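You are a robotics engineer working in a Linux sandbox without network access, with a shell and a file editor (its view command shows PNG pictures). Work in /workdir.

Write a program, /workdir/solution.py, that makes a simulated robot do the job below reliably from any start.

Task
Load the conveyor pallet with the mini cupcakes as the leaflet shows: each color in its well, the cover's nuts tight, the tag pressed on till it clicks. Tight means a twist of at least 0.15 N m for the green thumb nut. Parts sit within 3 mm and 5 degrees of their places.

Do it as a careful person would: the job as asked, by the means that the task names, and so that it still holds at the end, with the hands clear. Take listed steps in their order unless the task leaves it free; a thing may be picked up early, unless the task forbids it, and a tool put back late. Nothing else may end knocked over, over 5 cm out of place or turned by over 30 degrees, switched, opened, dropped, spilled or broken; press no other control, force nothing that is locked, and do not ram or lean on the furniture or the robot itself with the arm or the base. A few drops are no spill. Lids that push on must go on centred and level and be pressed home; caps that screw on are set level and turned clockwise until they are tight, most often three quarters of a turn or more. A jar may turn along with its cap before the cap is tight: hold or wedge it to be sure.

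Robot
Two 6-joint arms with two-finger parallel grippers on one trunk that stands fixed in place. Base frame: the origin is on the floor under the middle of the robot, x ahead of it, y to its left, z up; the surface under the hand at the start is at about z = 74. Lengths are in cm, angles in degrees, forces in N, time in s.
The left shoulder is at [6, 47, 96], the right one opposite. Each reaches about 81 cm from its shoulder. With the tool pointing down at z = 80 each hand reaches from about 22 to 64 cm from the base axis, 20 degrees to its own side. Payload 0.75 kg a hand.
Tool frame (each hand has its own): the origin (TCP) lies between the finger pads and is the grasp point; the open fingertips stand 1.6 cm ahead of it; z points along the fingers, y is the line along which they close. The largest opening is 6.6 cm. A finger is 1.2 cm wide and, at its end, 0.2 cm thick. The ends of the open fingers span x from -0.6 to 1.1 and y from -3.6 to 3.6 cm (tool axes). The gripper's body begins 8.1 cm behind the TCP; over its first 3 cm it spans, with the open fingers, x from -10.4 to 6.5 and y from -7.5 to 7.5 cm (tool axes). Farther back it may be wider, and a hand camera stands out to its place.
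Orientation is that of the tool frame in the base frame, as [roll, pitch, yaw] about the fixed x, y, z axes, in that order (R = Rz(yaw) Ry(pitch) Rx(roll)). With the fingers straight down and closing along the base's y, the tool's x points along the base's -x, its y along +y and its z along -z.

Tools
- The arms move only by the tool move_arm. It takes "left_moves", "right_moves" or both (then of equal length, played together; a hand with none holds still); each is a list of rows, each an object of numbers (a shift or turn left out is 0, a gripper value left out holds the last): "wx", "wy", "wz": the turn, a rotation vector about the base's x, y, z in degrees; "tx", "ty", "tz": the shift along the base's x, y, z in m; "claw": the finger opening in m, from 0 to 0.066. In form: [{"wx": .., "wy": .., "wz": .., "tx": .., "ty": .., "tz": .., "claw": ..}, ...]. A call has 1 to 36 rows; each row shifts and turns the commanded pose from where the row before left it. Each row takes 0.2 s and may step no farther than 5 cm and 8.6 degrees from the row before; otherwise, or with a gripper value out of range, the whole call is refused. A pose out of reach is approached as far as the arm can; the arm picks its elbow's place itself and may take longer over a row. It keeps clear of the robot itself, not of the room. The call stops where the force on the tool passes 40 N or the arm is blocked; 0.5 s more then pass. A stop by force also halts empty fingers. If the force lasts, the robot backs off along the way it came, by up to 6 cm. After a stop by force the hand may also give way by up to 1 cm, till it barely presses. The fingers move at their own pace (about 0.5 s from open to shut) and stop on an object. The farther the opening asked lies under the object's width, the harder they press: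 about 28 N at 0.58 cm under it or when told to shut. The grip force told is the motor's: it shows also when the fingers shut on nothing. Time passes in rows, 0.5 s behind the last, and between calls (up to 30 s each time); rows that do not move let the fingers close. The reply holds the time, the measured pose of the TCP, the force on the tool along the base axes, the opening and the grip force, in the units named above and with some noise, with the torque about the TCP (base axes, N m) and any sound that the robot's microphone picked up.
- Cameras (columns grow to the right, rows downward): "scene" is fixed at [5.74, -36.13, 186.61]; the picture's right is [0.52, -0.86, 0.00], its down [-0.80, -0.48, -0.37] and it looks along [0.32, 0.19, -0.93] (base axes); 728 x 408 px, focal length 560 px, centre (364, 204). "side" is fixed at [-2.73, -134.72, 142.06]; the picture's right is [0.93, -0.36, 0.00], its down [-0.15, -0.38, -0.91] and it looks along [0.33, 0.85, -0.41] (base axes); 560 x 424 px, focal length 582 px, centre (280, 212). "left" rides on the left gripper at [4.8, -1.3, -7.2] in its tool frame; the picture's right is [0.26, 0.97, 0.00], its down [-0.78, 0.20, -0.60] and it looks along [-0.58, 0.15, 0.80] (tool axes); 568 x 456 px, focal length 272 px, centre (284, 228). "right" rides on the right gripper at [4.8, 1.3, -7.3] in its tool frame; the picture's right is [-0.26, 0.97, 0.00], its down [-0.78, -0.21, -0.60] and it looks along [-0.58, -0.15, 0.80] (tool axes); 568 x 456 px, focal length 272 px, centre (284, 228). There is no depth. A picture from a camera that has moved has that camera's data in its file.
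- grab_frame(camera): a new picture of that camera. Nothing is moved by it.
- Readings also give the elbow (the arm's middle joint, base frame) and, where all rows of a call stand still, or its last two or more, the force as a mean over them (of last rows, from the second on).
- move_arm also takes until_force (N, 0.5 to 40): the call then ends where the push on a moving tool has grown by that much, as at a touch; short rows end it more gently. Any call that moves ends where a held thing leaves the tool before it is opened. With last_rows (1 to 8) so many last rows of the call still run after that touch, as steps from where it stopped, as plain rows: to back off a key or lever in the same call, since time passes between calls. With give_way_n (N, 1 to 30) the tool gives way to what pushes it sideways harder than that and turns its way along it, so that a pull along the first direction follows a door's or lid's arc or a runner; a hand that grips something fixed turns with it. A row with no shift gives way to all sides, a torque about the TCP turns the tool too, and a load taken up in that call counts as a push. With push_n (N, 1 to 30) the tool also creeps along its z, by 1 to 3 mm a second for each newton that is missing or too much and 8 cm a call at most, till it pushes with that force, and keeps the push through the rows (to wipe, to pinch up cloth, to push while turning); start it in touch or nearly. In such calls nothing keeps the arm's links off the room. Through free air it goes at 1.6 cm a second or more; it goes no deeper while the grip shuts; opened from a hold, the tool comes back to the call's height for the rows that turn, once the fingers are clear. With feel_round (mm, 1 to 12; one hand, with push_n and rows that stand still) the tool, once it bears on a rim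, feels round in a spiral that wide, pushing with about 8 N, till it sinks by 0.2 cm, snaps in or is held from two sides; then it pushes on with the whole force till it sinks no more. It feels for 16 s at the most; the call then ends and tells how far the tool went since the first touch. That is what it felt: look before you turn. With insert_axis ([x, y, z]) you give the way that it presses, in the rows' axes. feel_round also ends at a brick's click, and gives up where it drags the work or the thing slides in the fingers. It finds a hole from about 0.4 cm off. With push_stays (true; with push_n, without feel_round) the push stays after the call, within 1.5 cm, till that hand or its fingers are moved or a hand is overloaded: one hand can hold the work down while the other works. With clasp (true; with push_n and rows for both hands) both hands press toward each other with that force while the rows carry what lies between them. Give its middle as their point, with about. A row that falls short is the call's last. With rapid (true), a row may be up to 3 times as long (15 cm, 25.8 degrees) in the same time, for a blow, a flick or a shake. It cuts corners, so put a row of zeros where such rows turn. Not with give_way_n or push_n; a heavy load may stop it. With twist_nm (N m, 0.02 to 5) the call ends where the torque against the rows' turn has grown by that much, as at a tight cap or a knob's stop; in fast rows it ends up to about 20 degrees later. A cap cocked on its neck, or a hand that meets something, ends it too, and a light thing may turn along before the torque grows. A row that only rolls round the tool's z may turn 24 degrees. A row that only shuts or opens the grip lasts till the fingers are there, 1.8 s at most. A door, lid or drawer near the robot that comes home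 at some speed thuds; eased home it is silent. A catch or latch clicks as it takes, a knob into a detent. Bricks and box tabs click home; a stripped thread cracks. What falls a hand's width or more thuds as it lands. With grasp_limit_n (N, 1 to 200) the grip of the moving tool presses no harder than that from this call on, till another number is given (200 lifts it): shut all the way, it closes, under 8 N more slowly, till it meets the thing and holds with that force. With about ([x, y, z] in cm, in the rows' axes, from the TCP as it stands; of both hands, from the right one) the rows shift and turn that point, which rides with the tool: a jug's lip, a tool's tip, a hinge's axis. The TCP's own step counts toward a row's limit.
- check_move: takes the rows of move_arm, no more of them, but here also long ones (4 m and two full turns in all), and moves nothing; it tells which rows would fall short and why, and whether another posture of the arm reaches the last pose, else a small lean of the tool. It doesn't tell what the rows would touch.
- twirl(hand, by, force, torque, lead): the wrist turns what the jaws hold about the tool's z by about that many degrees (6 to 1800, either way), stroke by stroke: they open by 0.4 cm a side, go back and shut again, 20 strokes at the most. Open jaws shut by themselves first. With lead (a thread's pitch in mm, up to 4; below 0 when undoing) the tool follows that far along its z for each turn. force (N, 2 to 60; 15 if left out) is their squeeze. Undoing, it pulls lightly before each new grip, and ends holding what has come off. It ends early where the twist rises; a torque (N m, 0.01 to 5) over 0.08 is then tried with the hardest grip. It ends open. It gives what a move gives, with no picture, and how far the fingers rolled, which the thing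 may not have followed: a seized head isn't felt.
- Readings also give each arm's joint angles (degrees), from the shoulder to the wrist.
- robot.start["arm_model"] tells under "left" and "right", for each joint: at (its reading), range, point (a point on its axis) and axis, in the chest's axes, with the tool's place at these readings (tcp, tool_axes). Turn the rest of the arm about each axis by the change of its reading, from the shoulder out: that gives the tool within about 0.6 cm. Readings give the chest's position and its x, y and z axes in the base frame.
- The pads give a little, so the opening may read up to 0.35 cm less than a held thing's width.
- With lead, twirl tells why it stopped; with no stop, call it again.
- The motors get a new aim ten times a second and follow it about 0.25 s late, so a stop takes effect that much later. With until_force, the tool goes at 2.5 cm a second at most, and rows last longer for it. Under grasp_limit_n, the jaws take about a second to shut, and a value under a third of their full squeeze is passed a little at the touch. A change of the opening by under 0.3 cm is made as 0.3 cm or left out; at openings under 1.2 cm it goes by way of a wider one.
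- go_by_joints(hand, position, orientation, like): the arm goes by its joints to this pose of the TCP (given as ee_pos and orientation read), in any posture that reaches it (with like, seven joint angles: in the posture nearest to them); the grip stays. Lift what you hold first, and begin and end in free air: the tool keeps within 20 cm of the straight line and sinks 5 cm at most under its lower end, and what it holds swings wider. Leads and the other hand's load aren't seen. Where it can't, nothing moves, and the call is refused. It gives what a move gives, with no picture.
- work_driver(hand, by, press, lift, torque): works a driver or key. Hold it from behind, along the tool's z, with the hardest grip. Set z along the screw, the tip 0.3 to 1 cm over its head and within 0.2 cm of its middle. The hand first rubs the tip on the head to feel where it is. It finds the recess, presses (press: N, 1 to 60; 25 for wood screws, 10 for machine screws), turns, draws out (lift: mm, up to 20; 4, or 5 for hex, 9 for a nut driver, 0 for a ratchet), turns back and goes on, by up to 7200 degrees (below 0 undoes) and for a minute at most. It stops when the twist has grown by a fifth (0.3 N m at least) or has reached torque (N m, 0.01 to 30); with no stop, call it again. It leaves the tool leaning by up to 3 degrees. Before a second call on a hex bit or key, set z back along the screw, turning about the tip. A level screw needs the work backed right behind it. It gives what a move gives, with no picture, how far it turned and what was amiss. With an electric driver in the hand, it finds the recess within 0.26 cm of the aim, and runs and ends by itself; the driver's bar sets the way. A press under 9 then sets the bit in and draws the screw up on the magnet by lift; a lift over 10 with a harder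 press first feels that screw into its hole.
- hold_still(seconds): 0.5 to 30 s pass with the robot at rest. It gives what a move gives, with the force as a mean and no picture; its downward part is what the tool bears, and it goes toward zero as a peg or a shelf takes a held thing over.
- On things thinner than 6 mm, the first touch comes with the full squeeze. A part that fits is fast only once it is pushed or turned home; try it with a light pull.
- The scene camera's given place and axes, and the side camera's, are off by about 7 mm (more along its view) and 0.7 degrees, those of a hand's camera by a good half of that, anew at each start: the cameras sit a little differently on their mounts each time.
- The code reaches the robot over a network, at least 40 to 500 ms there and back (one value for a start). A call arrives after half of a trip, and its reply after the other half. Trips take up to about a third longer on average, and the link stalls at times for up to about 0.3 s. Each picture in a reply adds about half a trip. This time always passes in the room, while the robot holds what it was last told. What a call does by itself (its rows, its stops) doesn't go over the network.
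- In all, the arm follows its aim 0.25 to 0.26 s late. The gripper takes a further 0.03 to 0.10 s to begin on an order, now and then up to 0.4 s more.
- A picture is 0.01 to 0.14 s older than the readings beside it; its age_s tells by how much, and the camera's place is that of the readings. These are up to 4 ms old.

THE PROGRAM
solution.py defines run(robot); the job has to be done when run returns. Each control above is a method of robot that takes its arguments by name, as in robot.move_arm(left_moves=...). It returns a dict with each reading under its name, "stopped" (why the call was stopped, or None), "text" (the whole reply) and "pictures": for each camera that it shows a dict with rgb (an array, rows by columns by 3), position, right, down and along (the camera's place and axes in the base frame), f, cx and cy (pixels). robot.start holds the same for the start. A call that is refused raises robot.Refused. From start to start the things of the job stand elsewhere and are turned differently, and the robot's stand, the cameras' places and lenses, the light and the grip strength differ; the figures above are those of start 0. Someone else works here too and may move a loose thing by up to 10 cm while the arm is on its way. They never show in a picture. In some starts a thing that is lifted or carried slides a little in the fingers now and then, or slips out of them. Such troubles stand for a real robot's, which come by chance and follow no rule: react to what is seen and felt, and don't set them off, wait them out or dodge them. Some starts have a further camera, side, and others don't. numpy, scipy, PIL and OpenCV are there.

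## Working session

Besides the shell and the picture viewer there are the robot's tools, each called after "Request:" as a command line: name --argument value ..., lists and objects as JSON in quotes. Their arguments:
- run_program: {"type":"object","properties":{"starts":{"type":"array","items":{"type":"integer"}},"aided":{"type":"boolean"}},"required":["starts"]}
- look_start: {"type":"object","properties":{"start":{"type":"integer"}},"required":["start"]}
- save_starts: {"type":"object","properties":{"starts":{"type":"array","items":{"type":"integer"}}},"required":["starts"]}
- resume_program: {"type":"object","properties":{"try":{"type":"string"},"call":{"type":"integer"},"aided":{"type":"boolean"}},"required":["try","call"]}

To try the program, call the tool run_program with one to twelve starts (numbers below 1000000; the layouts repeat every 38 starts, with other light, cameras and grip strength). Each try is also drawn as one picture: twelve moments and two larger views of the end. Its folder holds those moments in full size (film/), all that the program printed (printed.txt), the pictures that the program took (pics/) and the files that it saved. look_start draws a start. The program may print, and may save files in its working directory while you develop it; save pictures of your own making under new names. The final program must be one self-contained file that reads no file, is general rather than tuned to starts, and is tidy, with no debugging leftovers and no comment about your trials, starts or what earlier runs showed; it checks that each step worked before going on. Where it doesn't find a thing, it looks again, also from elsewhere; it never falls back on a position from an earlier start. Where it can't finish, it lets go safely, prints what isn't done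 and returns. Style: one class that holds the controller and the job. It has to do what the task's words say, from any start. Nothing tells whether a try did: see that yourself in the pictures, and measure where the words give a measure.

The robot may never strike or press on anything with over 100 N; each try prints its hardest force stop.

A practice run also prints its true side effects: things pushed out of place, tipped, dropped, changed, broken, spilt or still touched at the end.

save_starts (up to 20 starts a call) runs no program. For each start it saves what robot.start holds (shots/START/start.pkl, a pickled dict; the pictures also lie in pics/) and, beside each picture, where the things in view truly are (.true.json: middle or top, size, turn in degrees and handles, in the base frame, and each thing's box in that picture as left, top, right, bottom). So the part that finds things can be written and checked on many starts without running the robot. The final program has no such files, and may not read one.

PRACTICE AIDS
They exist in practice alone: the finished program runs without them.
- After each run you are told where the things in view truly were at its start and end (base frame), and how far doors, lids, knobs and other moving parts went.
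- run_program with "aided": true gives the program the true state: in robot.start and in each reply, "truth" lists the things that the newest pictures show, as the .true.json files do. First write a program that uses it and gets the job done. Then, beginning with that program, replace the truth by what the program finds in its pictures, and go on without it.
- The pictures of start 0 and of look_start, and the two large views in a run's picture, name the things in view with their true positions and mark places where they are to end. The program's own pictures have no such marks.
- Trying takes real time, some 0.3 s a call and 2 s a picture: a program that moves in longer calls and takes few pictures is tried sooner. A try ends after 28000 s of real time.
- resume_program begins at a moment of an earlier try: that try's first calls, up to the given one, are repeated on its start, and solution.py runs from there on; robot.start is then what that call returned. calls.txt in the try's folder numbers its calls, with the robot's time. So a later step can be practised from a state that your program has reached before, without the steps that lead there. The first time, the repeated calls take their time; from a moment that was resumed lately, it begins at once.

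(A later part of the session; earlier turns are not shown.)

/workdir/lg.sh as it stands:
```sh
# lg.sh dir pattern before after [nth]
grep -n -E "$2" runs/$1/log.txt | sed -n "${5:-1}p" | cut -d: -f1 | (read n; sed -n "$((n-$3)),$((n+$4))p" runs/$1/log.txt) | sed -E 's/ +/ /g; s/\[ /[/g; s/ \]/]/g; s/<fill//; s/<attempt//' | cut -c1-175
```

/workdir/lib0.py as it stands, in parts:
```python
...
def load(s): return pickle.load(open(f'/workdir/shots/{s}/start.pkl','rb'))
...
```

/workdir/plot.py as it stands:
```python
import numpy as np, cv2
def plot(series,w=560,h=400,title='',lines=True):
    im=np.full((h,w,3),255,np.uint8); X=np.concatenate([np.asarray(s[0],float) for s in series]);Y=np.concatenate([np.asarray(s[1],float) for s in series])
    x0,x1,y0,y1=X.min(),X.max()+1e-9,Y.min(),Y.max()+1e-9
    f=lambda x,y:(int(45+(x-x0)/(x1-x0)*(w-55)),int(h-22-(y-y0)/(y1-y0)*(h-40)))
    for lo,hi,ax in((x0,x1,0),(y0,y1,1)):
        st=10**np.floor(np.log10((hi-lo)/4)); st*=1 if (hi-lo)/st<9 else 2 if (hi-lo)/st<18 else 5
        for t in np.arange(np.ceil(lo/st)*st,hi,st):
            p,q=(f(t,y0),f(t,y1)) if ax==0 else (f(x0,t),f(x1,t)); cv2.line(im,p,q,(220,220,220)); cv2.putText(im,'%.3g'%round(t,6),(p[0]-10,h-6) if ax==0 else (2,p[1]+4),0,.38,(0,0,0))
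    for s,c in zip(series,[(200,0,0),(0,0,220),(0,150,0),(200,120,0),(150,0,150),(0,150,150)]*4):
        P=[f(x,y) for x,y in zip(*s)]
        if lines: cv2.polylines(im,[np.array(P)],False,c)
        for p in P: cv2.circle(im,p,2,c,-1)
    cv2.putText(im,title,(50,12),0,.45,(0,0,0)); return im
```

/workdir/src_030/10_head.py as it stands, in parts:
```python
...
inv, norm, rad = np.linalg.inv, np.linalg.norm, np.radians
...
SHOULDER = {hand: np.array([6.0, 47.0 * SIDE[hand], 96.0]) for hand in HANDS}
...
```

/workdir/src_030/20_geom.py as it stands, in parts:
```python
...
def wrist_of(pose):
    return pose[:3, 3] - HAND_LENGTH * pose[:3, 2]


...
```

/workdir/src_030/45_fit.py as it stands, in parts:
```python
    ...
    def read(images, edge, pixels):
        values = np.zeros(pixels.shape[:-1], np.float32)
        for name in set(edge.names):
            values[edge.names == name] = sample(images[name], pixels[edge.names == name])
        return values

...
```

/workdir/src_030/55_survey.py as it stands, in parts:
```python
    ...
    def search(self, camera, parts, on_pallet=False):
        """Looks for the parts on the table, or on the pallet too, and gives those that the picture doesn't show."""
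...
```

Request:
run_program --starts '[29,35,31,38,39,40,42,44,45,46,47,48]' --aided true

```text
start 29: the program ran to its end; ended at 1228 s after 630 calls; force stops 0; side effects: none; picture: runs/031_start29/film.png
truly, at the start (base frame, cm): conveyor pallet middle [46.5, -9.9, 75.9], turned -89.0 degrees; nest plate middle [50.7, -50.2, 75.8], turned 175.0 degrees; pink mini cupcake middle [40.1, -34.1, 76.7], turned 71.0 degrees; white mini cupcake middle [33.5, 6.0, 76.7], turned -43.0 degrees; brown mini cupcake middle [31.8, -9.6, 76.7], turned -3.0 degrees; white mini cupcake middle [32.9, -19.0, 76.7], turned 54.0 degrees; brown mini cupcake middle [30.3, -1.9, 76.7], turned -52.0 degrees; pink mini cupcake middle [32.1, -34.4, 76.7], turned 126.0 degrees; clear cover middle [45.7, 20.5, 77.9], turned 10.0 degrees; green thumb nut middle [24.1, -6.3, 74.8], turned -93.0 degrees; green thumb nut middle [60.6, 1.0, 74.8], turned 161.0 degrees; orange tag middle [23.2, -12.3, 74.9], turned -82.0 degrees
truly, at the end (base frame, cm): conveyor pallet middle [45.3, -6.4, 75.9], turned -83.0 degrees; nest plate middle [45.3, -6.4, 77.8], turned -83.0 degrees; pink mini cupcake middle [47.9, 0.9, 77.9], turned 108.0 degrees; white mini cupcake middle [41.1, -0.1, 77.9], turned -81.0 degrees; brown mini cupcake middle [49.4, -12.7, 77.9], turned -7.0 degrees; white mini cupcake middle [48.6, -5.8, 77.9], turned 31.0 degrees; brown mini cupcake middle [41.8, -6.7, 77.9], turned -72.0 degrees; pink mini cupcake middle [42.6, -13.5, 77.9], turned 148.0 degrees; clear cover middle [45.3, -6.5, 80.5], turned -83.0 degrees; green thumb nut middle [47.0, -20.0, 77.8], turned 144.0 degrees; green thumb nut middle [43.6, 7.2, 77.8], turned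 130.0 degrees; orange tag middle [41.5, -20.7, 76.1], turned -164.0 degrees
The pallet is loaded.

start 35: the program ran to its end; ended at 1524 s after 670 calls; force stops 0; side effects: none; picture: runs/031_start35/film.png
truly, at the start (base frame, cm): conveyor pallet middle [56.5, -13.5, 75.9], turned -90.0 degrees; nest plate middle [54.7, -55.9, 75.8], turned 17.0 degrees; pink mini cupcake middle [37.1, -34.9, 76.7], turned -132.0 degrees; white mini cupcake middle [47.0, 8.6, 76.7], turned -115.0 degrees; brown mini cupcake middle [39.9, -10.5, 76.7], turned 13.0 degrees; white mini cupcake middle [34.9, -20.1, 76.7], turned 42.0 degrees; brown mini cupcake middle [41.0, -2.1, 76.7], turned 59.0 degrees; pink mini cupcake middle [54.5, -39.2, 76.7], turned -9.0 degrees; clear cover middle [48.4, 23.2, 77.9], turned -1.0 degrees; green thumb nut middle [44.5, -23.3, 74.8], turned -90.0 degrees; green thumb nut middle [34.3, -1.1, 74.8], turned -145.0 degrees; orange tag middle [64.2, -34.3, 74.9], turned 107.0 degrees; cupcake pallet leaflet middle [82.8, -17.1, 87.3], turned -90.0 degrees
truly, at the end (base frame, cm): conveyor pallet middle [46.4, -5.1, 75.9], turned -84.0 degrees; nest plate middle [46.4, -5.0, 77.8], turned 96.0 degrees; pink mini cupcake middle [49.2, 1.9, 77.9], turned -80.0 degrees; white mini cupcake middle [42.4, 1.3, 77.9], turned -65.0 degrees; brown mini cupcake middle [43.2, -5.4, 77.9], turned 7.0 degrees; white mini cupcake middle [49.8, -4.8, 77.9], turned 18.0 degrees; brown mini cupcake middle [50.5, -11.5, 77.9], turned 50.0 degrees; pink mini cupcake middle [43.8, -12.2, 77.9], turned 25.0 degrees; clear cover middle [46.4, -5.2, 80.5], turned -84.0 degrees; green thumb nut middle [47.7, -18.7, 77.8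], turned -66.0 degrees; green thumb nut middle [45.0, 8.6, 77.8], turned 79.0 degrees; orange tag middle [42.2, -19.3, 76.1], turned -171.0 degrees
The pallet is loaded.

start 31: the program ran to its end; ended at 1469 s after 718 calls; force stops 0; side effects: none; picture: runs/031_start31/film.png
truly, at the start (base frame, cm): conveyor pallet middle [55.3, -19.3, 75.9], turned -90.0 degrees; nest plate middle [51.5, -51.9, 75.8], turned -2.0 degrees; pink mini cupcake middle [30.5, -29.4, 76.7], turned 84.0 degrees; white mini cupcake middle [56.4, 7.3, 76.7], turned -36.0 degrees; brown mini cupcake middle [40.0, -4.6, 76.7], turned -2.0 degrees; white mini cupcake middle [31.9, -10.4, 76.7], turned 4.0 degrees; brown mini cupcake middle [44.3, 9.4, 76.7], turned 119.0 degrees; pink mini cupcake middle [42.7, -39.0, 76.7], turned 174.0 degrees; clear cover middle [53.6, 26.3, 77.9], turned 6.0 degrees; green thumb nut middle [28.9, -4.2, 74.8], turned -95.0 degrees; green thumb nut middle [59.8, 0.7, 74.8], turned 167.0 degrees; orange tag middle [42.4, -26.5, 74.9], turned 54.0 degrees
truly, at the end (base frame, cm): conveyor pallet middle [43.5, -9.3, 75.9], turned -85.0 degrees; nest plate middle [43.5, -9.2, 77.8], turned 95.0 degrees; pink mini cupcake middle [40.7, -16.2, 77.9], turned 103.0 degrees; white mini cupcake middle [39.6, -2.6, 77.9], turned -93.0 degrees; brown mini cupcake middle [47.5, -15.8, 77.9], turned 2.0 degrees; white mini cupcake middle [46.9, -9.0, 77.9], turned -82.0 degrees; brown mini cupcake middle [40.3, -9.5, 77.9], turned 79.0 degrees; pink mini cupcake middle [46.3, -2.3, 77.9], turned -153.0 degrees; clear cover middle [43.5, -9.2, 80.5], turned -85.0 degrees; green thumb nut middle [44.7, -22.9, 77.8], turned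 -89.0 degrees; green thumb nut middle [42.4, 4.4, 77.8], turned 107.0 degrees; orange tag middle [39.1, -23.5, 76.1], turned 118.0 degrees
At 506 s: the white cupcake isn't where it should be
The pallet is loaded.

start 38: the program ran to its end; ended at 1271 s after 635 calls; force stops 0; side effects: none; picture: runs/031_start38/film.png
truly, at the start (base frame, cm): conveyor pallet middle [46.6, -13.2, 75.9], turned -92.0 degrees; nest plate middle [54.9, -48.5, 75.8], turned -1.0 degrees; pink mini cupcake middle [26.2, -24.6, 76.7], turned 78.0 degrees; white mini cupcake middle [30.4, 8.5, 76.7], turned -110.0 degrees; brown mini cupcake middle [31.6, -7.5, 76.7], turned 3.0 degrees; white mini cupcake middle [26.0, -15.6, 76.7], turned -24.0 degrees; brown mini cupcake middle [24.4, -7.2, 76.7], turned 57.0 degrees; pink mini cupcake middle [39.6, -34.6, 76.7], turned 11.0 degrees; clear cover middle [51.0, 21.6, 77.9], turned -180.0 degrees; green thumb nut middle [50.6, 10.1, 74.8], turned -112.0 degrees; green thumb nut middle [60.9, 7.7, 74.8], turned 64.0 degrees; orange tag middle [48.7, -33.9, 74.9], turned 44.0 degrees; cupcake pallet leaflet middle [71.0, -16.9, 87.3], turned -89.0 degrees
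truly, at the end (base frame, cm): conveyor pallet middle [43.7, -5.4, 75.9], turned -87.0 degrees; nest plate middle [43.6, -5.5, 77.8], turned 93.0 degrees; pink mini cupcake middle [40.5, -12.5, 77.9], turned 81.0 degrees; white mini cupcake middle [39.8, 1.1, 77.9], turned -92.0 degrees; brown mini cupcake middle [47.3, -12.1, 77.9], turned -8.0 degrees; white mini cupcake middle [47.0, -5.2, 77.9], turned -100.0 degrees; brown mini cupcake middle [40.2, -5.8, 77.9], turned -61.0 degrees; pink mini cupcake middle [46.6, 1.4, 77.9], turned 44.0 degrees; clear cover middle [43.7, -5.5, 80.5], turned 94.0 degrees; green thumb nut middle [44.5, -19.1, 77.8], turned -12.0 degrees; green thumb nut middle [42.9, 8.3, 77.8], turned -39.0 degrees; orange tag middle [38.9, -19.5, 76.1], turned 121.0 degrees
At 162 s: the nest isn't where it should be
The pallet is loaded.

start 39: the program ran to its end; ended at 1331 s after 634 calls; force stops 0; side effects: none; picture: runs/031_start39/film.png
truly, at the start (base frame, cm): conveyor pallet middle [41.5, -13.5, 75.9], turned -90.0 degrees; nest plate middle [37.1, -53.9, 75.8], turned 139.0 degrees; pink mini cupcake middle [43.8, -34.4, 76.7], turned 3.0 degrees; white mini cupcake middle [23.6, 5.9, 76.7], turned -92.0 degrees; brown mini cupcake middle [23.7, -12.4, 76.7], turned 24.0 degrees; white mini cupcake middle [20.5, -23.0, 76.7], turned -28.0 degrees; brown mini cupcake middle [26.2, -2.0, 76.7], turned -56.0 degrees; pink mini cupcake middle [26.9, -33.3, 76.7], turned 148.0 degrees; clear cover middle [34.2, 20.7, 77.9], turned 170.0 degrees; green thumb nut middle [31.8, 7.1, 74.8], turned -109.0 degrees; green thumb nut middle [19.6, -2.8, 74.8], turned -149.0 degrees; orange tag middle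 [53.2, -17.8, 74.9], turned -21.0 degrees; cupcake pallet leaflet middle [68.9, -6.8, 87.3], turned -90.0 degrees
truly, at the end (base frame, cm): conveyor pallet middle [38.5, -6.8, 75.9], turned -84.0 degrees; nest plate middle [38.4, -6.7, 77.8], turned -84.0 degrees; pink mini cupcake middle [35.8, -13.9, 77.9], turned 39.0 degrees; white mini cupcake middle [34.5, -0.3, 77.9], turned -117.0 degrees; brown mini cupcake middle [42.5, -13.2, 77.9], turned 54.0 degrees; white mini cupcake middle [41.8, -6.5, 77.9], turned -52.0 degrees; brown mini cupcake middle [35.0, -7.2, 77.9], turned -66.0 degrees; pink mini cupcake middle [41.2, 0.2, 77.9], turned 169.0 degrees; clear cover middle [38.4, -6.7, 80.5], turned 96.0 degrees; green thumb nut middle [37.1, 6.8, 77.8], turned 176.0 degrees; green thumb nut middle [39.8, -20.4, 77.8], turned 66.0 degrees; orange tag middle [34.2, -21.1, 76.1], turned -48.0 degrees
At 310 s: the brown cupcake isn't where it should be
The pallet is loaded.

start 40: the program ran to its end; ended at 1285 s after 604 calls; force stops 0; side effects: none; picture: runs/031_start40/film.png
truly, at the start (base frame, cm): conveyor pallet middle [53.8, -4.6, 75.9], turned 79.0 degrees; nest plate middle [50.2, -36.6, 75.8], turned -178.0 degrees; pink mini cupcake middle [32.2, -11.1, 76.7], turned 75.0 degrees; white mini cupcake middle [40.8, 22.3, 76.7], turned -37.0 degrees; brown mini cupcake middle [32.1, 4.9, 76.7], turned -4.0 degrees; white mini cupcake middle [34.1, -3.7, 76.7], turned 67.0 degrees; brown mini cupcake middle [49.3, 23.9, 76.7], turned -72.0 degrees; pink mini cupcake middle [30.3, -23.8, 76.7], turned 174.0 degrees; clear cover middle [52.7, 42.9, 77.9], turned 150.0 degrees; green thumb nut middle [62.7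, 19.7, 74.8], turned -22.0 degrees; green thumb nut middle [51.5, 17.3, 74.8], turned 36.0 degrees; orange tag middle [43.4, -25.1, 74.9], turned -126.0 degrees
truly, at the end (base frame, cm): conveyor pallet middle [46.8, -2.0, 75.9], turned 83.0 degrees; nest plate middle [46.8, -1.9, 77.8], turned -97.0 degrees; pink mini cupcake middle [51.0, 4.2, 77.9], turned 97.0 degrees; white mini cupcake middle [43.2, -1.4, 77.9], turned -46.0 degrees; brown mini cupcake middle [50.0, -2.5, 77.9], turned -72.0 degrees; white mini cupcake middle [49.1, -9.2, 77.9], turned 43.0 degrees; brown mini cupcake middle [44.3, 5.2, 77.9], turned -95.0 degrees; pink mini cupcake middle [42.4, -8.3, 77.9], turned -178.0 degrees; clear cover middle [46.8, -1.9, 80.5], turned 83.0 degrees; green thumb nut middle [45.1, -15.6, 77.8], turned -80.0 degrees; green thumb nut middle [48.5, 11.6, 77.8], turned -88.0 degrees; orange tag middle [54.1, 11.0, 76.1], turned -179.0 degrees
The pallet is loaded.

start 42: the program ran to its end; ended at 1317 s after 660 calls; force stops 0; side effects: none; picture: runs/031_start42/film.png
truly, at the start (base frame, cm): conveyor pallet middle [46.5, 6.5, 75.9], turned -90.0 degrees; nest plate middle [50.7, -28.5, 75.8], turned 39.0 degrees; pink mini cupcake middle [31.9, -9.1, 76.7], turned 172.0 degrees; white mini cupcake middle [29.2, 18.3, 76.7], turned 8.0 degrees; brown mini cupcake middle [33.6, 10.9, 76.7], turned 110.0 degrees; white mini cupcake middle [33.0, 3.4, 76.7], turned 59.0 degrees; brown mini cupcake middle [41.7, 27.1, 76.7], turned 124.0 degrees; pink mini cupcake middle [25.0, -0.1, 76.7], turned 155.0 degrees; clear cover middle [40.5, 43.0, 77.9], turned -6.0 degrees; green thumb nut middle [55.0, 30.4, 74.8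], turned -115.0 degrees; green thumb nut middle [48.1, 27.0, 74.8], turned -92.0 degrees; orange tag middle [64.9, -10.1, 74.9], turned 2.0 degrees
truly, at the end (base frame, cm): conveyor pallet middle [39.2, -0.7, 75.9], turned -89.0 degrees; nest plate middle [39.2, -0.6, 77.8], turned 91.0 degrees; pink mini cupcake middle [35.9, -7.3, 77.9], turned 156.0 degrees; white mini cupcake middle [35.8, 6.1, 77.9], turned 7.0 degrees; brown mini cupcake middle [42.7, -7.5, 77.9], turned 72.0 degrees; white mini cupcake middle [42.5, -0.7, 77.9], turned 13.0 degrees; brown mini cupcake middle [35.8, -0.8, 77.9], turned 138.0 degrees; pink mini cupcake middle [42.6, 6.3, 77.9], turned 154.0 degrees; clear cover middle [39.3, -0.7, 80.5], turned -89.0 degrees; green thumb nut middle [39.4, -14.4, 77.8], turned 16.0 degrees; green thumb nut middle [38.9, 13.0, 77.8], turned 161.0 degrees; orange tag middle [33.8, -14.6, 76.1], turned 78.0 degrees
At 71 s: the brown cupcake isn't where it should be
The pallet is loaded.

start 44: the program ran to its end; ended at 1378 s after 655 calls; force stops 0; side effects: none; picture: runs/031_start44/film.png
truly, at the start (base frame, cm): conveyor pallet middle [54.4, -2.8, 75.9], turned -99.0 degrees; nest plate middle [45.6, -40.1, 75.8], turned -93.0 degrees; pink mini cupcake middle [29.9, -15.5, 76.7], turned 147.0 degrees; white mini cupcake middle [33.1, 18.7, 76.7], turned -108.0 degrees; brown mini cupcake middle [39.6, 1.5, 76.7], turned 7.0 degrees; white mini cupcake middle [39.4, -11.0, 76.7], turned 39.0 degrees; brown mini cupcake middle [30.9, 9.9, 76.7], turned 84.0 degrees; pink mini cupcake middle [32.4, -31.7, 76.7], turned 99.0 degrees; clear cover middle [54.9, 38.2, 77.9], turned -27.0 degrees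; green thumb nut middle [57.7, 20.3, 74.8], turned 25.0 degrees; green thumb nut middle [50.5, 19.4, 74.8], turned -61.0 degrees; orange tag middle [60.4, -25.6, 74.9], turned -179.0 degrees
truly, at the end (base frame, cm): conveyor pallet middle [44.6, -3.9, 75.9], turned -95.0 degrees; nest plate middle [44.6, -3.8, 77.8], turned 85.0 degrees; pink mini cupcake middle [40.4, -10.3, 77.9], turned 142.0 degrees; white mini cupcake middle [41.8, 3.3, 77.9], turned -113.0 degrees; brown mini cupcake middle [47.3, -11.0, 77.9], turned -13.0 degrees; white mini cupcake middle [48.0, -4.0, 77.9], turned 5.0 degrees; brown mini cupcake middle [41.3, -3.6, 77.9], turned 109.0 degrees; pink mini cupcake middle [48.7, 2.6, 77.9], turned 155.0 degrees; clear cover middle [44.6, -3.8, 80.5], turned -95.0 degrees; green thumb nut middle [43.4, -17.5, 77.8], turned 39.0 degrees; green thumb nut middle [45.9, 9.8, 77.8], turned -154.0 degrees; orange tag middle [37.8, -17.1, 76.1], turned -111.0 degrees
At 215 s: the nest isn't where it should be
The pallet is loaded.

start 45: the program ran to its end; ended at 1320 s after 604 calls; force stops 0; side effects: none; picture: runs/031_start45/film.png
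truly, at the start (base frame, cm): conveyor pallet middle [42.3, -7.8, 75.9], turned -91.0 degrees; nest plate middle [41.0, -51.0, 75.8], turned -68.0 degrees; pink mini cupcake middle [23.6, -5.9, 76.7], turned 102.0 degrees; white mini cupcake middle [26.7, 4.7, 76.7], turned 28.0 degrees; brown mini cupcake middle [26.8, -21.9, 76.7], turned 79.0 degrees; white mini cupcake middle [25.2, -14.0, 76.7], turned -66.0 degrees; brown mini cupcake middle [36.5, 13.8, 76.7], turned 110.0 degrees; pink mini cupcake middle [41.8, -28.8, 76.7], turned 156.0 degrees; clear cover middle [43.3, 33.4, 77.9], turned 14.0 degrees; green thumb nut middle [43.2, 17.4, 74.8], turned -160.0 degrees; green thumb nut middle [53.9, 9.3, 74.8], turned -78.0 degrees; orange tag middle [55.1, -8.6, 74.9], turned 70.0 degrees; cupcake pallet leaflet middle [69.6, -11.7, 87.3], turned -87.0 degrees
truly, at the end (base frame, cm): conveyor pallet middle [39.1, -2.6, 75.9], turned -85.0 degrees; nest plate middle [39.0, -2.7, 77.8], turned 95.0 degrees; pink mini cupcake middle [42.0, 4.4, 77.9], turned -134.0 degrees; white mini cupcake middle [35.2, 3.9, 77.9], turned 48.0 degrees; brown mini cupcake middle [42.8, -9.2, 77.9], turned 83.0 degrees; white mini cupcake middle [42.3, -2.3, 77.9], turned -62.0 degrees; brown mini cupcake middle [35.6, -2.9, 77.9], turned 144.0 degrees; pink mini cupcake middle [36.0, -9.8, 77.9], turned 177.0 degrees; clear cover middle [39.1, -2.6, 80.5], turned -85.0 degrees; green thumb nut middle [37.9, 11.0, 77.8], turned 75.0 degrees; green thumb nut middle [40.2, -16.3, 77.8], turned -7.0 degrees; orange tag middle [34.6, -16.8, 76.1], turned 129.0 degrees
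The pallet is loaded.

start 46: the program ran to its end; ended at 1221 s after 625 calls; force stops 0; side effects: none; picture: runs/031_start46/film.png
truly, at the start (base frame, cm): conveyor pallet middle [51.0, -3.6, 75.9], turned -94.0 degrees; nest plate middle [49.4, -40.2, 75.8], turned 11.0 degrees; pink mini cupcake middle [53.5, -25.5, 76.7], turned -37.0 degrees; white mini cupcake middle [29.4, 15.7, 76.7], turned -109.0 degrees; brown mini cupcake middle [37.5, -3.7, 76.7], turned -18.0 degrees; white mini cupcake middle [31.9, -13.6, 76.7], turned -121.0 degrees; brown mini cupcake middle [37.1, 3.9, 76.7], turned -60.0 degrees; pink mini cupcake middle [36.9, -24.4, 76.7], turned 99.0 degrees; clear cover middle [45.2, 40.3, 77.9], turned 153.0 degrees; green thumb nut middle [44.7, 22.6, 74.8], turned 92.0 degrees; green thumb nut middle [30.8, 3.9, 74.8], turned 77.0 degrees; orange tag middle [62.0, -24.3, 74.9], turned 96.0 degrees
truly, at the end (base frame, cm): conveyor pallet middle [45.7, -3.4, 75.9], turned -90.0 degrees; nest plate middle [45.8, -3.3, 77.8], turned 91.0 degrees; pink mini cupcake middle [42.4, -10.2, 77.9], turned -23.0 degrees; white mini cupcake middle [42.2, 3.4, 77.9], turned -94.0 degrees; brown mini cupcake middle [49.1, -10.2, 77.9], turned -32.0 degrees; white mini cupcake middle [49.0, -3.3, 77.9], turned -166.0 degrees; brown mini cupcake middle [42.5, -3.3, 77.9], turned -106.0 degrees; pink mini cupcake middle [49.1, 3.5, 77.9], turned 143.0 degrees; clear cover middle [45.8, -3.4, 80.5], turned 91.0 degrees; green thumb nut middle [45.6, 10.3, 77.8], turned -19.0 degrees; green thumb nut middle [45.9, -17.1, 77.8], turned 70.0 degrees; orange tag middle [40.3, -17.2, 76.1], turned 156.0 degrees
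The pallet is loaded.

start 47: the program ran to its end; ended at 1541 s after 739 calls; force stops 0; side effects: none; picture: runs/031_start47/film.png
truly, at the start (base frame, cm): conveyor pallet middle [49.7, -7.8, 75.9], turned -94.0 degrees; nest plate middle [48.0, -44.2, 75.8], turned 13.0 degrees; pink mini cupcake middle [27.1, -27.2, 76.7], turned 177.0 degrees; white mini cupcake middle [30.8, 12.9, 76.7], turned -68.0 degrees; brown mini cupcake middle [33.2, -4.8, 76.7], turned -1.0 degrees; white mini cupcake middle [35.5, -11.6, 76.7], turned 24.0 degrees; brown mini cupcake middle [28.5, 2.6, 76.7], turned -38.0 degrees; pink mini cupcake middle [26.8, -20.1, 76.7], turned -85.0 degrees; clear cover middle [39.0, 33.7, 77.9], turned 157.0 degrees; green thumb nut middle [28.2, -13.9, 74.8], turned -113.0 degrees; green thumb nut middle [47.2, 14.5, 74.8], turned -149.0 degrees; orange tag middle [41.5, -30.1, 74.9], turned 151.0 degrees
truly, at the end (base frame, cm): conveyor pallet middle [41.2, -4.8, 75.9], turned -90.0 degrees; nest plate middle [41.2, -4.8, 77.8], turned 89.0 degrees; pink mini cupcake middle [44.6, 1.8, 77.9], turned -168.0 degrees; white mini cupcake middle [37.8, 2.1, 77.9], turned -53.0 degrees; brown mini cupcake middle [37.7, -4.9, 77.9], turned -31.0 degrees; white mini cupcake middle [44.6, -4.9, 77.9], turned 128.0 degrees; brown mini cupcake middle [44.5, -11.8, 77.9], turned -54.0 degrees; pink mini cupcake middle [37.6, -11.7, 77.9], turned -101.0 degrees; clear cover middle [41.3, -4.8, 80.5], turned 90.0 degrees; green thumb nut middle [41.2, -18.5, 77.8], turned -114.0 degrees; green thumb nut middle [41.3, 8.9, 77.8], turned 124.0 degrees; orange tag middle [35.6, -18.6, 76.1], turned -149.0 degrees
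At 554 s: the left hand doesn't get to its place
At 664 s: the cover doesn't go on
The pallet is loaded.

start 48: the program ran to its end; ended at 1274 s after 574 calls; force stops 0; side effects: none; picture: runs/031_start48/film.png
truly, at the start (base frame, cm): conveyor pallet middle [46.5, -8.5, 75.9], turned -90.0 degrees; nest plate middle [45.6, -45.4, 75.8], turned 177.0 degrees; pink mini cupcake middle [32.5, -18.5, 76.7], turned 85.0 degrees; white mini cupcake middle [23.5, 7.1, 76.7], turned -101.0 degrees; brown mini cupcake middle [58.1, -31.2, 76.7], turned -133.0 degrees; white mini cupcake middle [31.2, -8.3, 76.7], turned -30.0 degrees; brown mini cupcake middle [31.1, 6.5, 76.7], turned -50.0 degrees; pink mini cupcake middle [24.4, -22.5, 76.7], turned -27.0 degrees; clear cover middle [43.3, 31.3, 77.9], turned 96.0 degrees; green thumb nut middle [23.2, -11.4, 74.8], turned 92.0 degrees; green thumb nut middle [41.4, 11.3, 74.8], turned -37.0 degrees; orange tag middle [39.3, -29.6, 74.9], turned 121.0 degrees; cupcake pallet leaflet middle [71.4, -1.6, 87.3], turned -102.0 degrees
truly, at the end (base frame, cm): conveyor pallet middle [45.1, -6.5, 75.9], turned -86.0 degrees; nest plate middle [45.1, -6.5, 77.8], turned -86.0 degrees; pink mini cupcake middle [42.1, -13.6, 77.9], turned 89.0 degrees; white mini cupcake middle [41.3, 0.0, 77.9], turned 144.0 degrees; brown mini cupcake middle [48.8, -13.2, 77.9], turned -100.0 degrees; white mini cupcake middle [48.3, -6.3, 77.9], turned -86.0 degrees; brown mini cupcake middle [41.6, -6.8, 77.9], turned -90.0 degrees; pink mini cupcake middle [48.1, 0.6, 77.9], turned -112.0 degrees; clear cover middle [45.1, -6.5, 80.5], turned 94.0 degrees; green thumb nut middle [46.1, -20.1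, 77.8], turned -34.0 degrees; green thumb nut middle [44.2, 7.2, 77.8], turned -143.0 degrees; orange tag middle [40.5, -20.6, 76.1], turned 170.0 degrees
The pallet is loaded.
```

View /workdir/runs/031_start31/film.png

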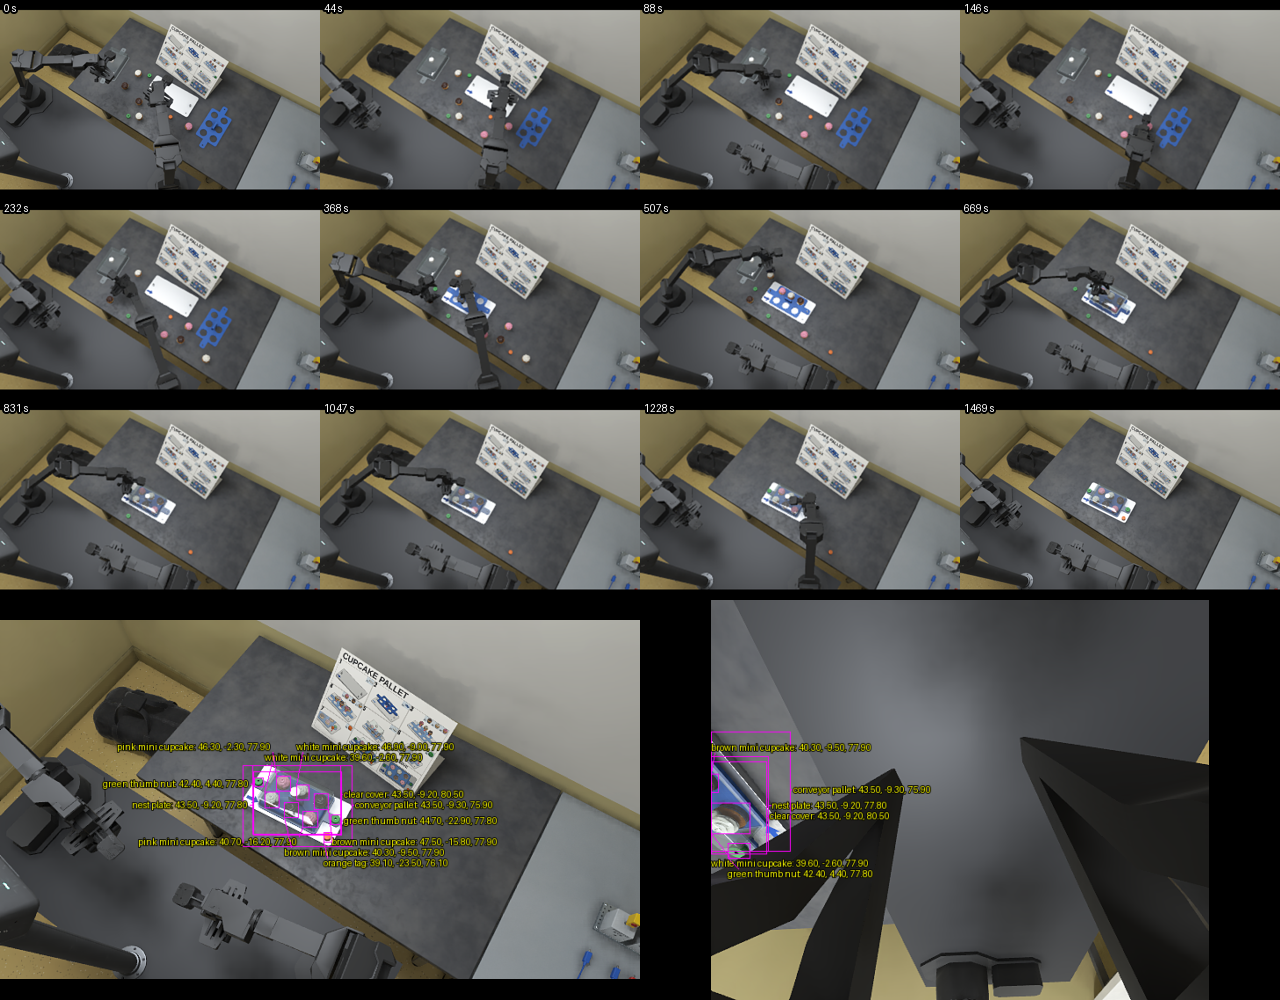

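```bash
cd /workdir; bash lg.sh 031_start47 "MISHAP" 24 1 1 | cut -c1-170; bash lg.sh 031_start47 "MISHAP" 44 1 2 | cut -c1-170
```

```text
 #107 ear_height left nest ok p0.83 l449 s1 true [41.0, -4.9, 77.8] tilt 0 off [-0.33 0.29 0.03] rel [0.05 -0.08 2.04] tl 0.2
 #108 ear_height right pallet ok p1.00 l405 s2 true [41.1, -4.9, 75.9] tilt 0 off [-0.34 0.34 -0.01]
 #108 ear_height right nest ok p0.70 l697 s0 true [41.0, -4.9, 77.8] tilt 0 off [-0.34 0.29 0.03] rel [0.05 -0.08 2.04] tl 0.2
 #108 ear_height right cover ok p0.84 l499 s1 true [41.4, -4.8, 81.2] tilt 3 off [-0.39 0.23 0.19] rel [1.52 -0.07 8.1] tl 2.8
t533 settle<wiggle_on<fit_plate left [40.79 -4.75 86.38] err [-0.1 -0.03 0.56] [-0.1 -0. -0.] F [12.8, -17.6, -0.4] w 3.03 
t535 settle<wiggle_on<fit_plate left [40.79 -4.75 86.38] err [-0.02 -0.04 0.23] [-0. -0.2 -0.] F [-2.3, 5.2, -4.2] w 3.03 
t536 settle<wiggle_on<fit_plate left [40.79 -4.75 86.38] err [-0.09 -0.03 -0.27] [0.1 0.2 -0.] F [-1.7, 3.9, -2.1] w 3.03 
t538 settle<wiggle_on<fit_plate left [40.79 -4.75 86.38] err [-0.06 0.06 0.12] [0.2 0.1 -0.] F [9.0, -12.5, -1.7] w 3.03 
 #109 ear_height left pallet ok p0.99 l220 s2 true [41.1, -4.9, 75.9] tilt 0 off [-0.34 0.33 -0.01]
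 #109 ear_height left nest ok p0.65 l491 s1 true [41.0, -4.9, 77.8] tilt 0 off [-0.33 0.28 0.03] rel [0.05 -0.08 2.04] tl 0.2
 #110 ear_height right pallet ok p0.99 l406 s2 true [41.1, -4.9, 75.9] tilt 0 off [-0.34 0.33 -0.01]
 #110 ear_height right nest ok p0.72 l682 s1 true [41.0, -4.9, 77.8] tilt 0 off [-0.34 0.28 0.03] rel [0.05 -0.08 2.04] tl 0.2
 #110 ear_height right cover ok p0.86 l514 s6 true [41.1, -4.9, 81.7] tilt 2 off [-0.32 0.28 0.22] rel [1.47 -0.07 8.09] tl 0.8
t546 wiggle_on<fit_plate left [40.64 -4.7 85.37] err [-0.08 -0.11 -0.53] [0.4 -0.1 -0.2] F [-9.2, 14.6, -3.8] w 3.03 
 #111 ear_height left pallet ok p0.94 l201 s1 true [41.1, -4.9, 75.9] tilt 0 off [-0.34 0.32 -0.01]
 #111 ear_height left nest ok p0.62 l508 s4 true [41.0, -4.9, 77.8] tilt 0 off [-0.34 0.28 0.03] rel [0.05 -0.09 2.04] tl 0.2
 #112 ear_height right pallet ok p0.98 l412 s1 true [41.1, -4.9, 75.9] tilt 0 off [-0.34 0.32 -0.01]
 #112 ear_height right nest ok p0.72 l678 s1 true [41.0, -4.9, 77.8] tilt 0 off [-0.34 0.27 0.03] rel [0.05 -0.09 2.04] tl 0.2
 #112 ear_height right cover ok p0.84 l504 s1 true [41.1, -4.8, 81.5] tilt 3 off [-0.35 0.29 0.17] rel [1.19 -0.06 8.1] tl 2.7
t549 settle<wiggle_on<fit_plate left [40.23 -4.01 86.32] err [-0. 0.1 -0.33] [0.6 0.2 0.3] F [-6.0, 9.5, -3.1] w 3.03 
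t551 settle<wiggle_on<fit_plate left [40.23 -4.01 86.32] err [0.01 0.08 -0.73] [0.3 0.2 0.3] F [-10.0, 15.3, -2.5] w 3.03 
t552 settle<wiggle_on<fit_plate left [40.23 -4.01 86.32] err [0.12 0.26 -0.33] [0.3 0.2 0.3] F [3.0, -5.6, 0.0] w 3.03 
t554 settle<wiggle_on<fit_plate left [40.23 -4.01 86.32] err [0.14 0.24 -0.03] [0.2 0.2 0.4] F [8.5, -12.0, -0.2] w 3.03 
== FAILED fit_plate RuntimeError("the left hand doesn't get to its place")
== MISHAP the left hand doesn't get to its place
== WITHDRAW
t624 settle<wiggle_on<fit_plate left [40.73 -4.78 86.46] err [0.01 0.04 -0.14] [0. -0. 0.] F [-3.9, 6.4, -3.1] w 3.03 
t625 settle<wiggle_on<fit_plate left [40.73 -4.78 86.46] err [-0.02 0.04 0.03] [0.1 0. 0.] F [3.1, -3.6, -2.3] w 3.03 
 #123 ear_height left pallet ok p0.98 l200 s1 true [41.1, -4.9, 75.9] tilt 0 off [-0.37 0.3 -0.01]
 #123 ear_height left nest BAD p0.52 l455 s1 true [41.0, -4.9, 77.8] tilt 0 off [-0.36 0.26 0.03] rel [0.05 -0.09 2.05] tl 0.2
 #124 ear_height right pallet ok p0.99 l393 s1 true [41.1, -4.9, 75.9] tilt 0 off [-0.37 0.3 -0.01]
 #124 ear_height right nest ok p0.72 l677 s1 true [41.0, -4.9, 77.8] tilt 0 off [-0.36 0.26 0.03] rel [0.05 -0.09 2.05] tl 0.2
 #124 ear_height right cover ok p0.80 l528 s5 true [41.1, -4.9, 81.9] tilt 1 off [-0.36 0.23 0.12] rel [1.79 0.02 8.12] tl 0.5
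t633 wiggle_on<fit_plate left [40.72 -4.79 85.46] err [-0.15 -0.13 -0.73] [0.2 0. -0.4] F [-11.1, 15.7, -1.7] w 3.03 
 #125 ear_height left pallet ok p1.00 l189 s0 true [41.1, -4.9, 75.9] tilt 0 off [-0.37 0.3 -0.01]
 #125 ear_height left nest ok p0.79 l486 s1 true [41.0, -4.9, 77.8] tilt 0 off [-0.37 0.26 0.03] rel [0.05 -0.09 2.05] tl 0.2
 #126 ear_height right pallet ok p1.00 l389 s3 true [41.1, -4.9, 75.9] tilt 0 off [-0.37 0.3 -0.01]
 #126 ear_height right nest ok p0.71 l679 s0 true [41.0, -4.9, 77.8] tilt 0 off [-0.37 0.26 0.03] rel [0.04 -0.09 2.05] tl 0.2
 #126 ear_height right cover ok p0.84 l510 s1 true [41.3, -4.9, 81.7] tilt 3 off [-0.36 0.29 0.02] rel [1.53 0.03 8.24] tl 2.7
t636 settle<wiggle_on<fit_plate left [40.61 -4.7 86.51] err [0.01 0.03 -0.8] [0.1 0. 0.2] F [-11.3, 15.7, -3.6] w 3.03 
t638 settle<wiggle_on<fit_plate left [40.61 -4.7 86.51] err [0.05 -0.05 0.1] [-0.1 -0.2 -0.2] F [-5.0, 8.4, -3.9] w 3.03 
t640 settle<wiggle_on<fit_plate left [40.61 -4.7 86.51] err [-0.03 0.11 -0.05] [0.3 0.1 -0.] F [3.5, -3.8, -1.9] w 3.03 
t641 settle<wiggle_on<fit_plate left [40.61 -4.7 86.51] err [-0.02 0.04 0.17] [0.1 0.1 -0.1] F [11.3, -16.0, 0.2] w 3.03 
 #127 ear_height left pallet ok p1.00 l203 s1 true [41.1, -4.9, 75.9] tilt 0 off [-0.37 0.29 -0.01]
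 #127 ear_height left nest BAD p0.58 l510 s1 true [41.0, -4.9, 77.8] tilt 0 off [-0.37 0.25 0.03] rel [0.04 -0.09 2.05] tl 0.2
 #128 ear_height right pallet ok p0.84 l392 s1 true [41.1, -4.9, 75.9] tilt 0 off [-0.37 0.29 -0.01]
 #128 ear_height right nest ok p0.74 l685 s0 true [41.0, -4.9, 77.8] tilt 0 off [-0.37 0.25 0.03] rel [0.04 -0.09 2.05] tl 0.2
 #128 ear_height right cover ok p0.84 l507 s0 true [40.9, -4.7, 81.8] tilt 1 off [-0.29 0.23 0.09] rel [1.52 0.02 8.22] tl 0.3
t648 wiggle_on<fit_plate left [40.58 -4.78 85.5] err [0.18 0.26 -0.54] [0.5 0.1 -0.2] F [0.0, -0.3, -1.0] w 3.03 
 #129 ear_height left pallet BAD p0.51 l201 s0 true [41.1, -4.9, 75.9] tilt 0 off [-0.37 0.29 -0.01]
 #129 ear_height left nest BAD p0.35 l457 s1 true [41.0, -4.9, 77.8] tilt 0 off [-0.37 0.25 0.03] rel [0.04 -0.09 2.05] tl 0.2
 #130 ear_height right pallet ok p0.92 l395 s0 true [41.1, -4.9, 75.9] tilt 0 off [-0.37 0.29 -0.01]
 #130 ear_height right nest ok p0.77 l671 s0 true [41.0, -4.9, 77.8] tilt 0 off [-0.37 0.25 0.04] rel [0.04 -0.09 2.05] tl 0.2
 #130 ear_height right cover ok p0.97 l440 s2 true [40.7, -4.9, 81.5] tilt 2 off [-0.41 0.3 -0.02] rel [1.93 0.01 8.26] tl 2.0
t652 settle<wiggle_on<fit_plate left [40.72 -4.91 86.62] err [0.17 -0.01 0.44] [-0.4 -0.2 0.] F [-4.6, 4.7, -5.6] w 3.03 
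t653 settle<wiggle_on<fit_plate left [40.72 -4.91 86.62] err [0.02 0.17 0.13] [0.2 -0. -0.] F [10.9, -15.4, -0.2] w 3.03 
t655 settle<wiggle_on<fit_plate left [40.72 -4.91 86.62] err [0.13 -0.11 -0.05] [-0.2 -0.1 0.] F [-7.6, 10.3, -4.7] w 3.03 
t656 settle<wiggle_on<fit_plate left [40.72 -4.91 86.62] err [0.03 0.05 0.12] [0.1 0.1 0.] F [9.0, -11.9, -1.4] w 3.03 
 #131 ear_height left pallet ok p0.93 l194 s0 true [41.1, -4.9, 75.9] tilt 0 off [-0.38 0.29 -0.01]
 #131 ear_height left nest BAD p0.55 l456 s1 true [41.0, -4.9, 77.8] tilt 0 off [-0.37 0.25 0.04] rel [0.04 -0.09 2.05] tl 0.2
 #132 ear_height right pallet ok p0.90 l395 s0 true [41.1, -4.9, 75.9] tilt 0 off [-0.37 0.29 -0.01]
 #132 ear_height right nest ok p0.73 l671 s0 true [41.0, -4.9, 77.8] tilt 0 off [-0.37 0.25 0.04] rel [0.04 -0.09 2.05] tl 0.2
 #132 ear_height right cover ok p0.83 l515 s8 true [41.1, -5.0, 81.9] tilt 1 off [-0.34 0.26 0.12] rel [1.83 0.02 8.21] tl 0.4
t664 wiggle_on<fit_plate left [40.71 -4.78 85.56] err [-0.15 -0.06 -0.46] [0.2 0.2 -0.3] F [-2.4, 3.4, -0.6] w 3.03 
 #133 ear_height left pallet ok p0.98 l182 s1 true [41.1, -4.9, 75.9] tilt 0 off [-0.37 0.28 -0.01]
 #133 ear_height left nest ok p0.80 l454 s1 true [41.0, -4.9, 77.8] tilt 0 off [-0.37 0.25 0.04] rel [0.04 -0.09 2.05] tl 0.2
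 #134 ear_height right pallet ok p0.99 l395 s0 true [41.1, -4.9, 75.9] tilt 0 off [-0.37 0.28 -0.01]
 #134 ear_height right nest ok p0.68 l666 s1 true [41.0, -4.9, 77.8] tilt 0 off [-0.37 0.25 0.04] rel [0.04 -0.09 2.05] tl 0.2
 #134 ear_height right cover ok p0.85 l530 s1 true [41.3, -4.9, 81.4] tilt 3 off [-0.37 0.26 0.09] rel [1.56 0.06 8.25] tl 2.6
== FAILED fit_plate RuntimeError("the cover doesn't go on")
== MISHAP the cover doesn't go on
== WITHDRAW
```

```bash
cd /workdir && cat > wd.py <<'E'
from tools import *
import re
for d in sorted(glob.glob('runs/03[01]_*')):
    L=pickle.load(open(d+'/log.pkl','rb')); txt=open(d+'/log.txt').read().split('\n'); out=[]
    cur=None
    for l in txt:
        if l.startswith('== take') and ('cover' in l or 'nest' in l):
            cur=dict(h=l.split()[4],what=l.split()[3],lean=l.split()[6],w=0,e=[],d=[]); out.append(cur)
        elif l.startswith('== take'): cur=None
        if cur is None: continue
        if re.match(r't\d+ wiggle_on',l): cur['w']+=1
        if 'settle<wiggle_on' in l: cur['e'].append(norm([float(x) for x in re.search(r'err \[([^\]]*)\]',l).group(1).split()]))
        m=re.match(r'\s+#(\d+) ear_height',l)
        if m: cur['d'].append(norm(wrist_of(L[int(m.group(1))-1]['tools'][cur['h']])-SHOULDER[cur['h']]))
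    print(d[5:],' | '.join('%s %s l%s d%.1f n%d e%.2f'%(c['what'],c['h'][0],c['lean'],np.median(c['d']),c['w'],np.mean(c['e'] or [0])) for c in out if c['d']))
E
python wd.py
```

```text
030_start15 nest r l6 d57.2 n2 e0.20 | cover l l24 d58.1 n1 e0.18
030_start16 nest r l6 d56.7 n1 e0.11 | cover l l18 d59.0 n1 e0.35
030_start20 nest r l0 d56.0 n1 e0.11 | cover l l24 d59.4 n1 e0.22
030_start21 nest r l0 d57.0 n1 e0.18 | cover l l6 d58.5 n1 e0.33
030_start27 nest r l12 d58.1 n1 e0.15 | cover l l6 d57.8 n1 e0.21
030_start29 nest r l0 d56.4 n1 e0.16 | cover l l24 d58.8 n1 e0.26
030_start3 nest r l6 d58.0 n1 e0.16 | cover l l12 d58.4 n1 e0.32
030_start31 nest r l0 d54.0 n1 e0.15 | cover l l30 d59.0 n1 e0.25
030_start33 nest r l6 d57.9 n1 e0.05 | cover l l30 d59.4 n2 e0.21
030_start34 nest r l6 d57.7 n1 e0.31 | cover l l24 d59.4 n1 e0.30
030_start35 nest r l6 d57.2 n1 e0.14 | cover l l24 d58.8 n2 e0.20
030_start5 nest r l0 d50.5 n1 e0.21 | cover l l18 d58.7 n1 e0.18
031_start29 nest r l0 d56.3 n1 e0.07 | cover l l24 d59.5 n2 e0.31
031_start31 nest r l0 d53.8 n1 e0.25 | cover l l30 d58.9 n2 e0.15
031_start35 nest r l6 d57.1 n1 e0.24 | cover l l24 d58.7 n1 e0.11
031_start38 nest r l0 d56.0 n1 e0.19 | cover l l18 d59.2 n1 e0.19
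031_start39 nest r l0 d52.1 n1 e0.13 | cover l l18 d58.6 n1 e0.19
031_start40 nest r l6 d59.3 n1 e0.28 | cover l l18 d58.8 n1 e0.06
031_start42 nest r l0 d58.0 n1 e0.06 | cover l l6 d57.7 n1 e0.17
031_start44 nest r l6 d57.2 n1 e0.23 | cover l l18 d58.3 n1 e0.28
031_start45 nest r l0 d55.9 n1 e0.10 | cover l l12 d57.7 n1 e0.10
031_start46 nest r l6 d57.2 n1 e0.20 | cover l l18 d59.4 n2 e0.28
031_start47 nest r l0 d55.3 n1 e0.14 | cover l l12 d59.4 n2 e0.31 | cover l l12 d59.3 n3 e0.23 | cover l l18 d59.0 n3 e0.27
031_start48 nest r l0 d57.1 n1 e0.09 | cover l l24 d59.5 n2 e0.31
```

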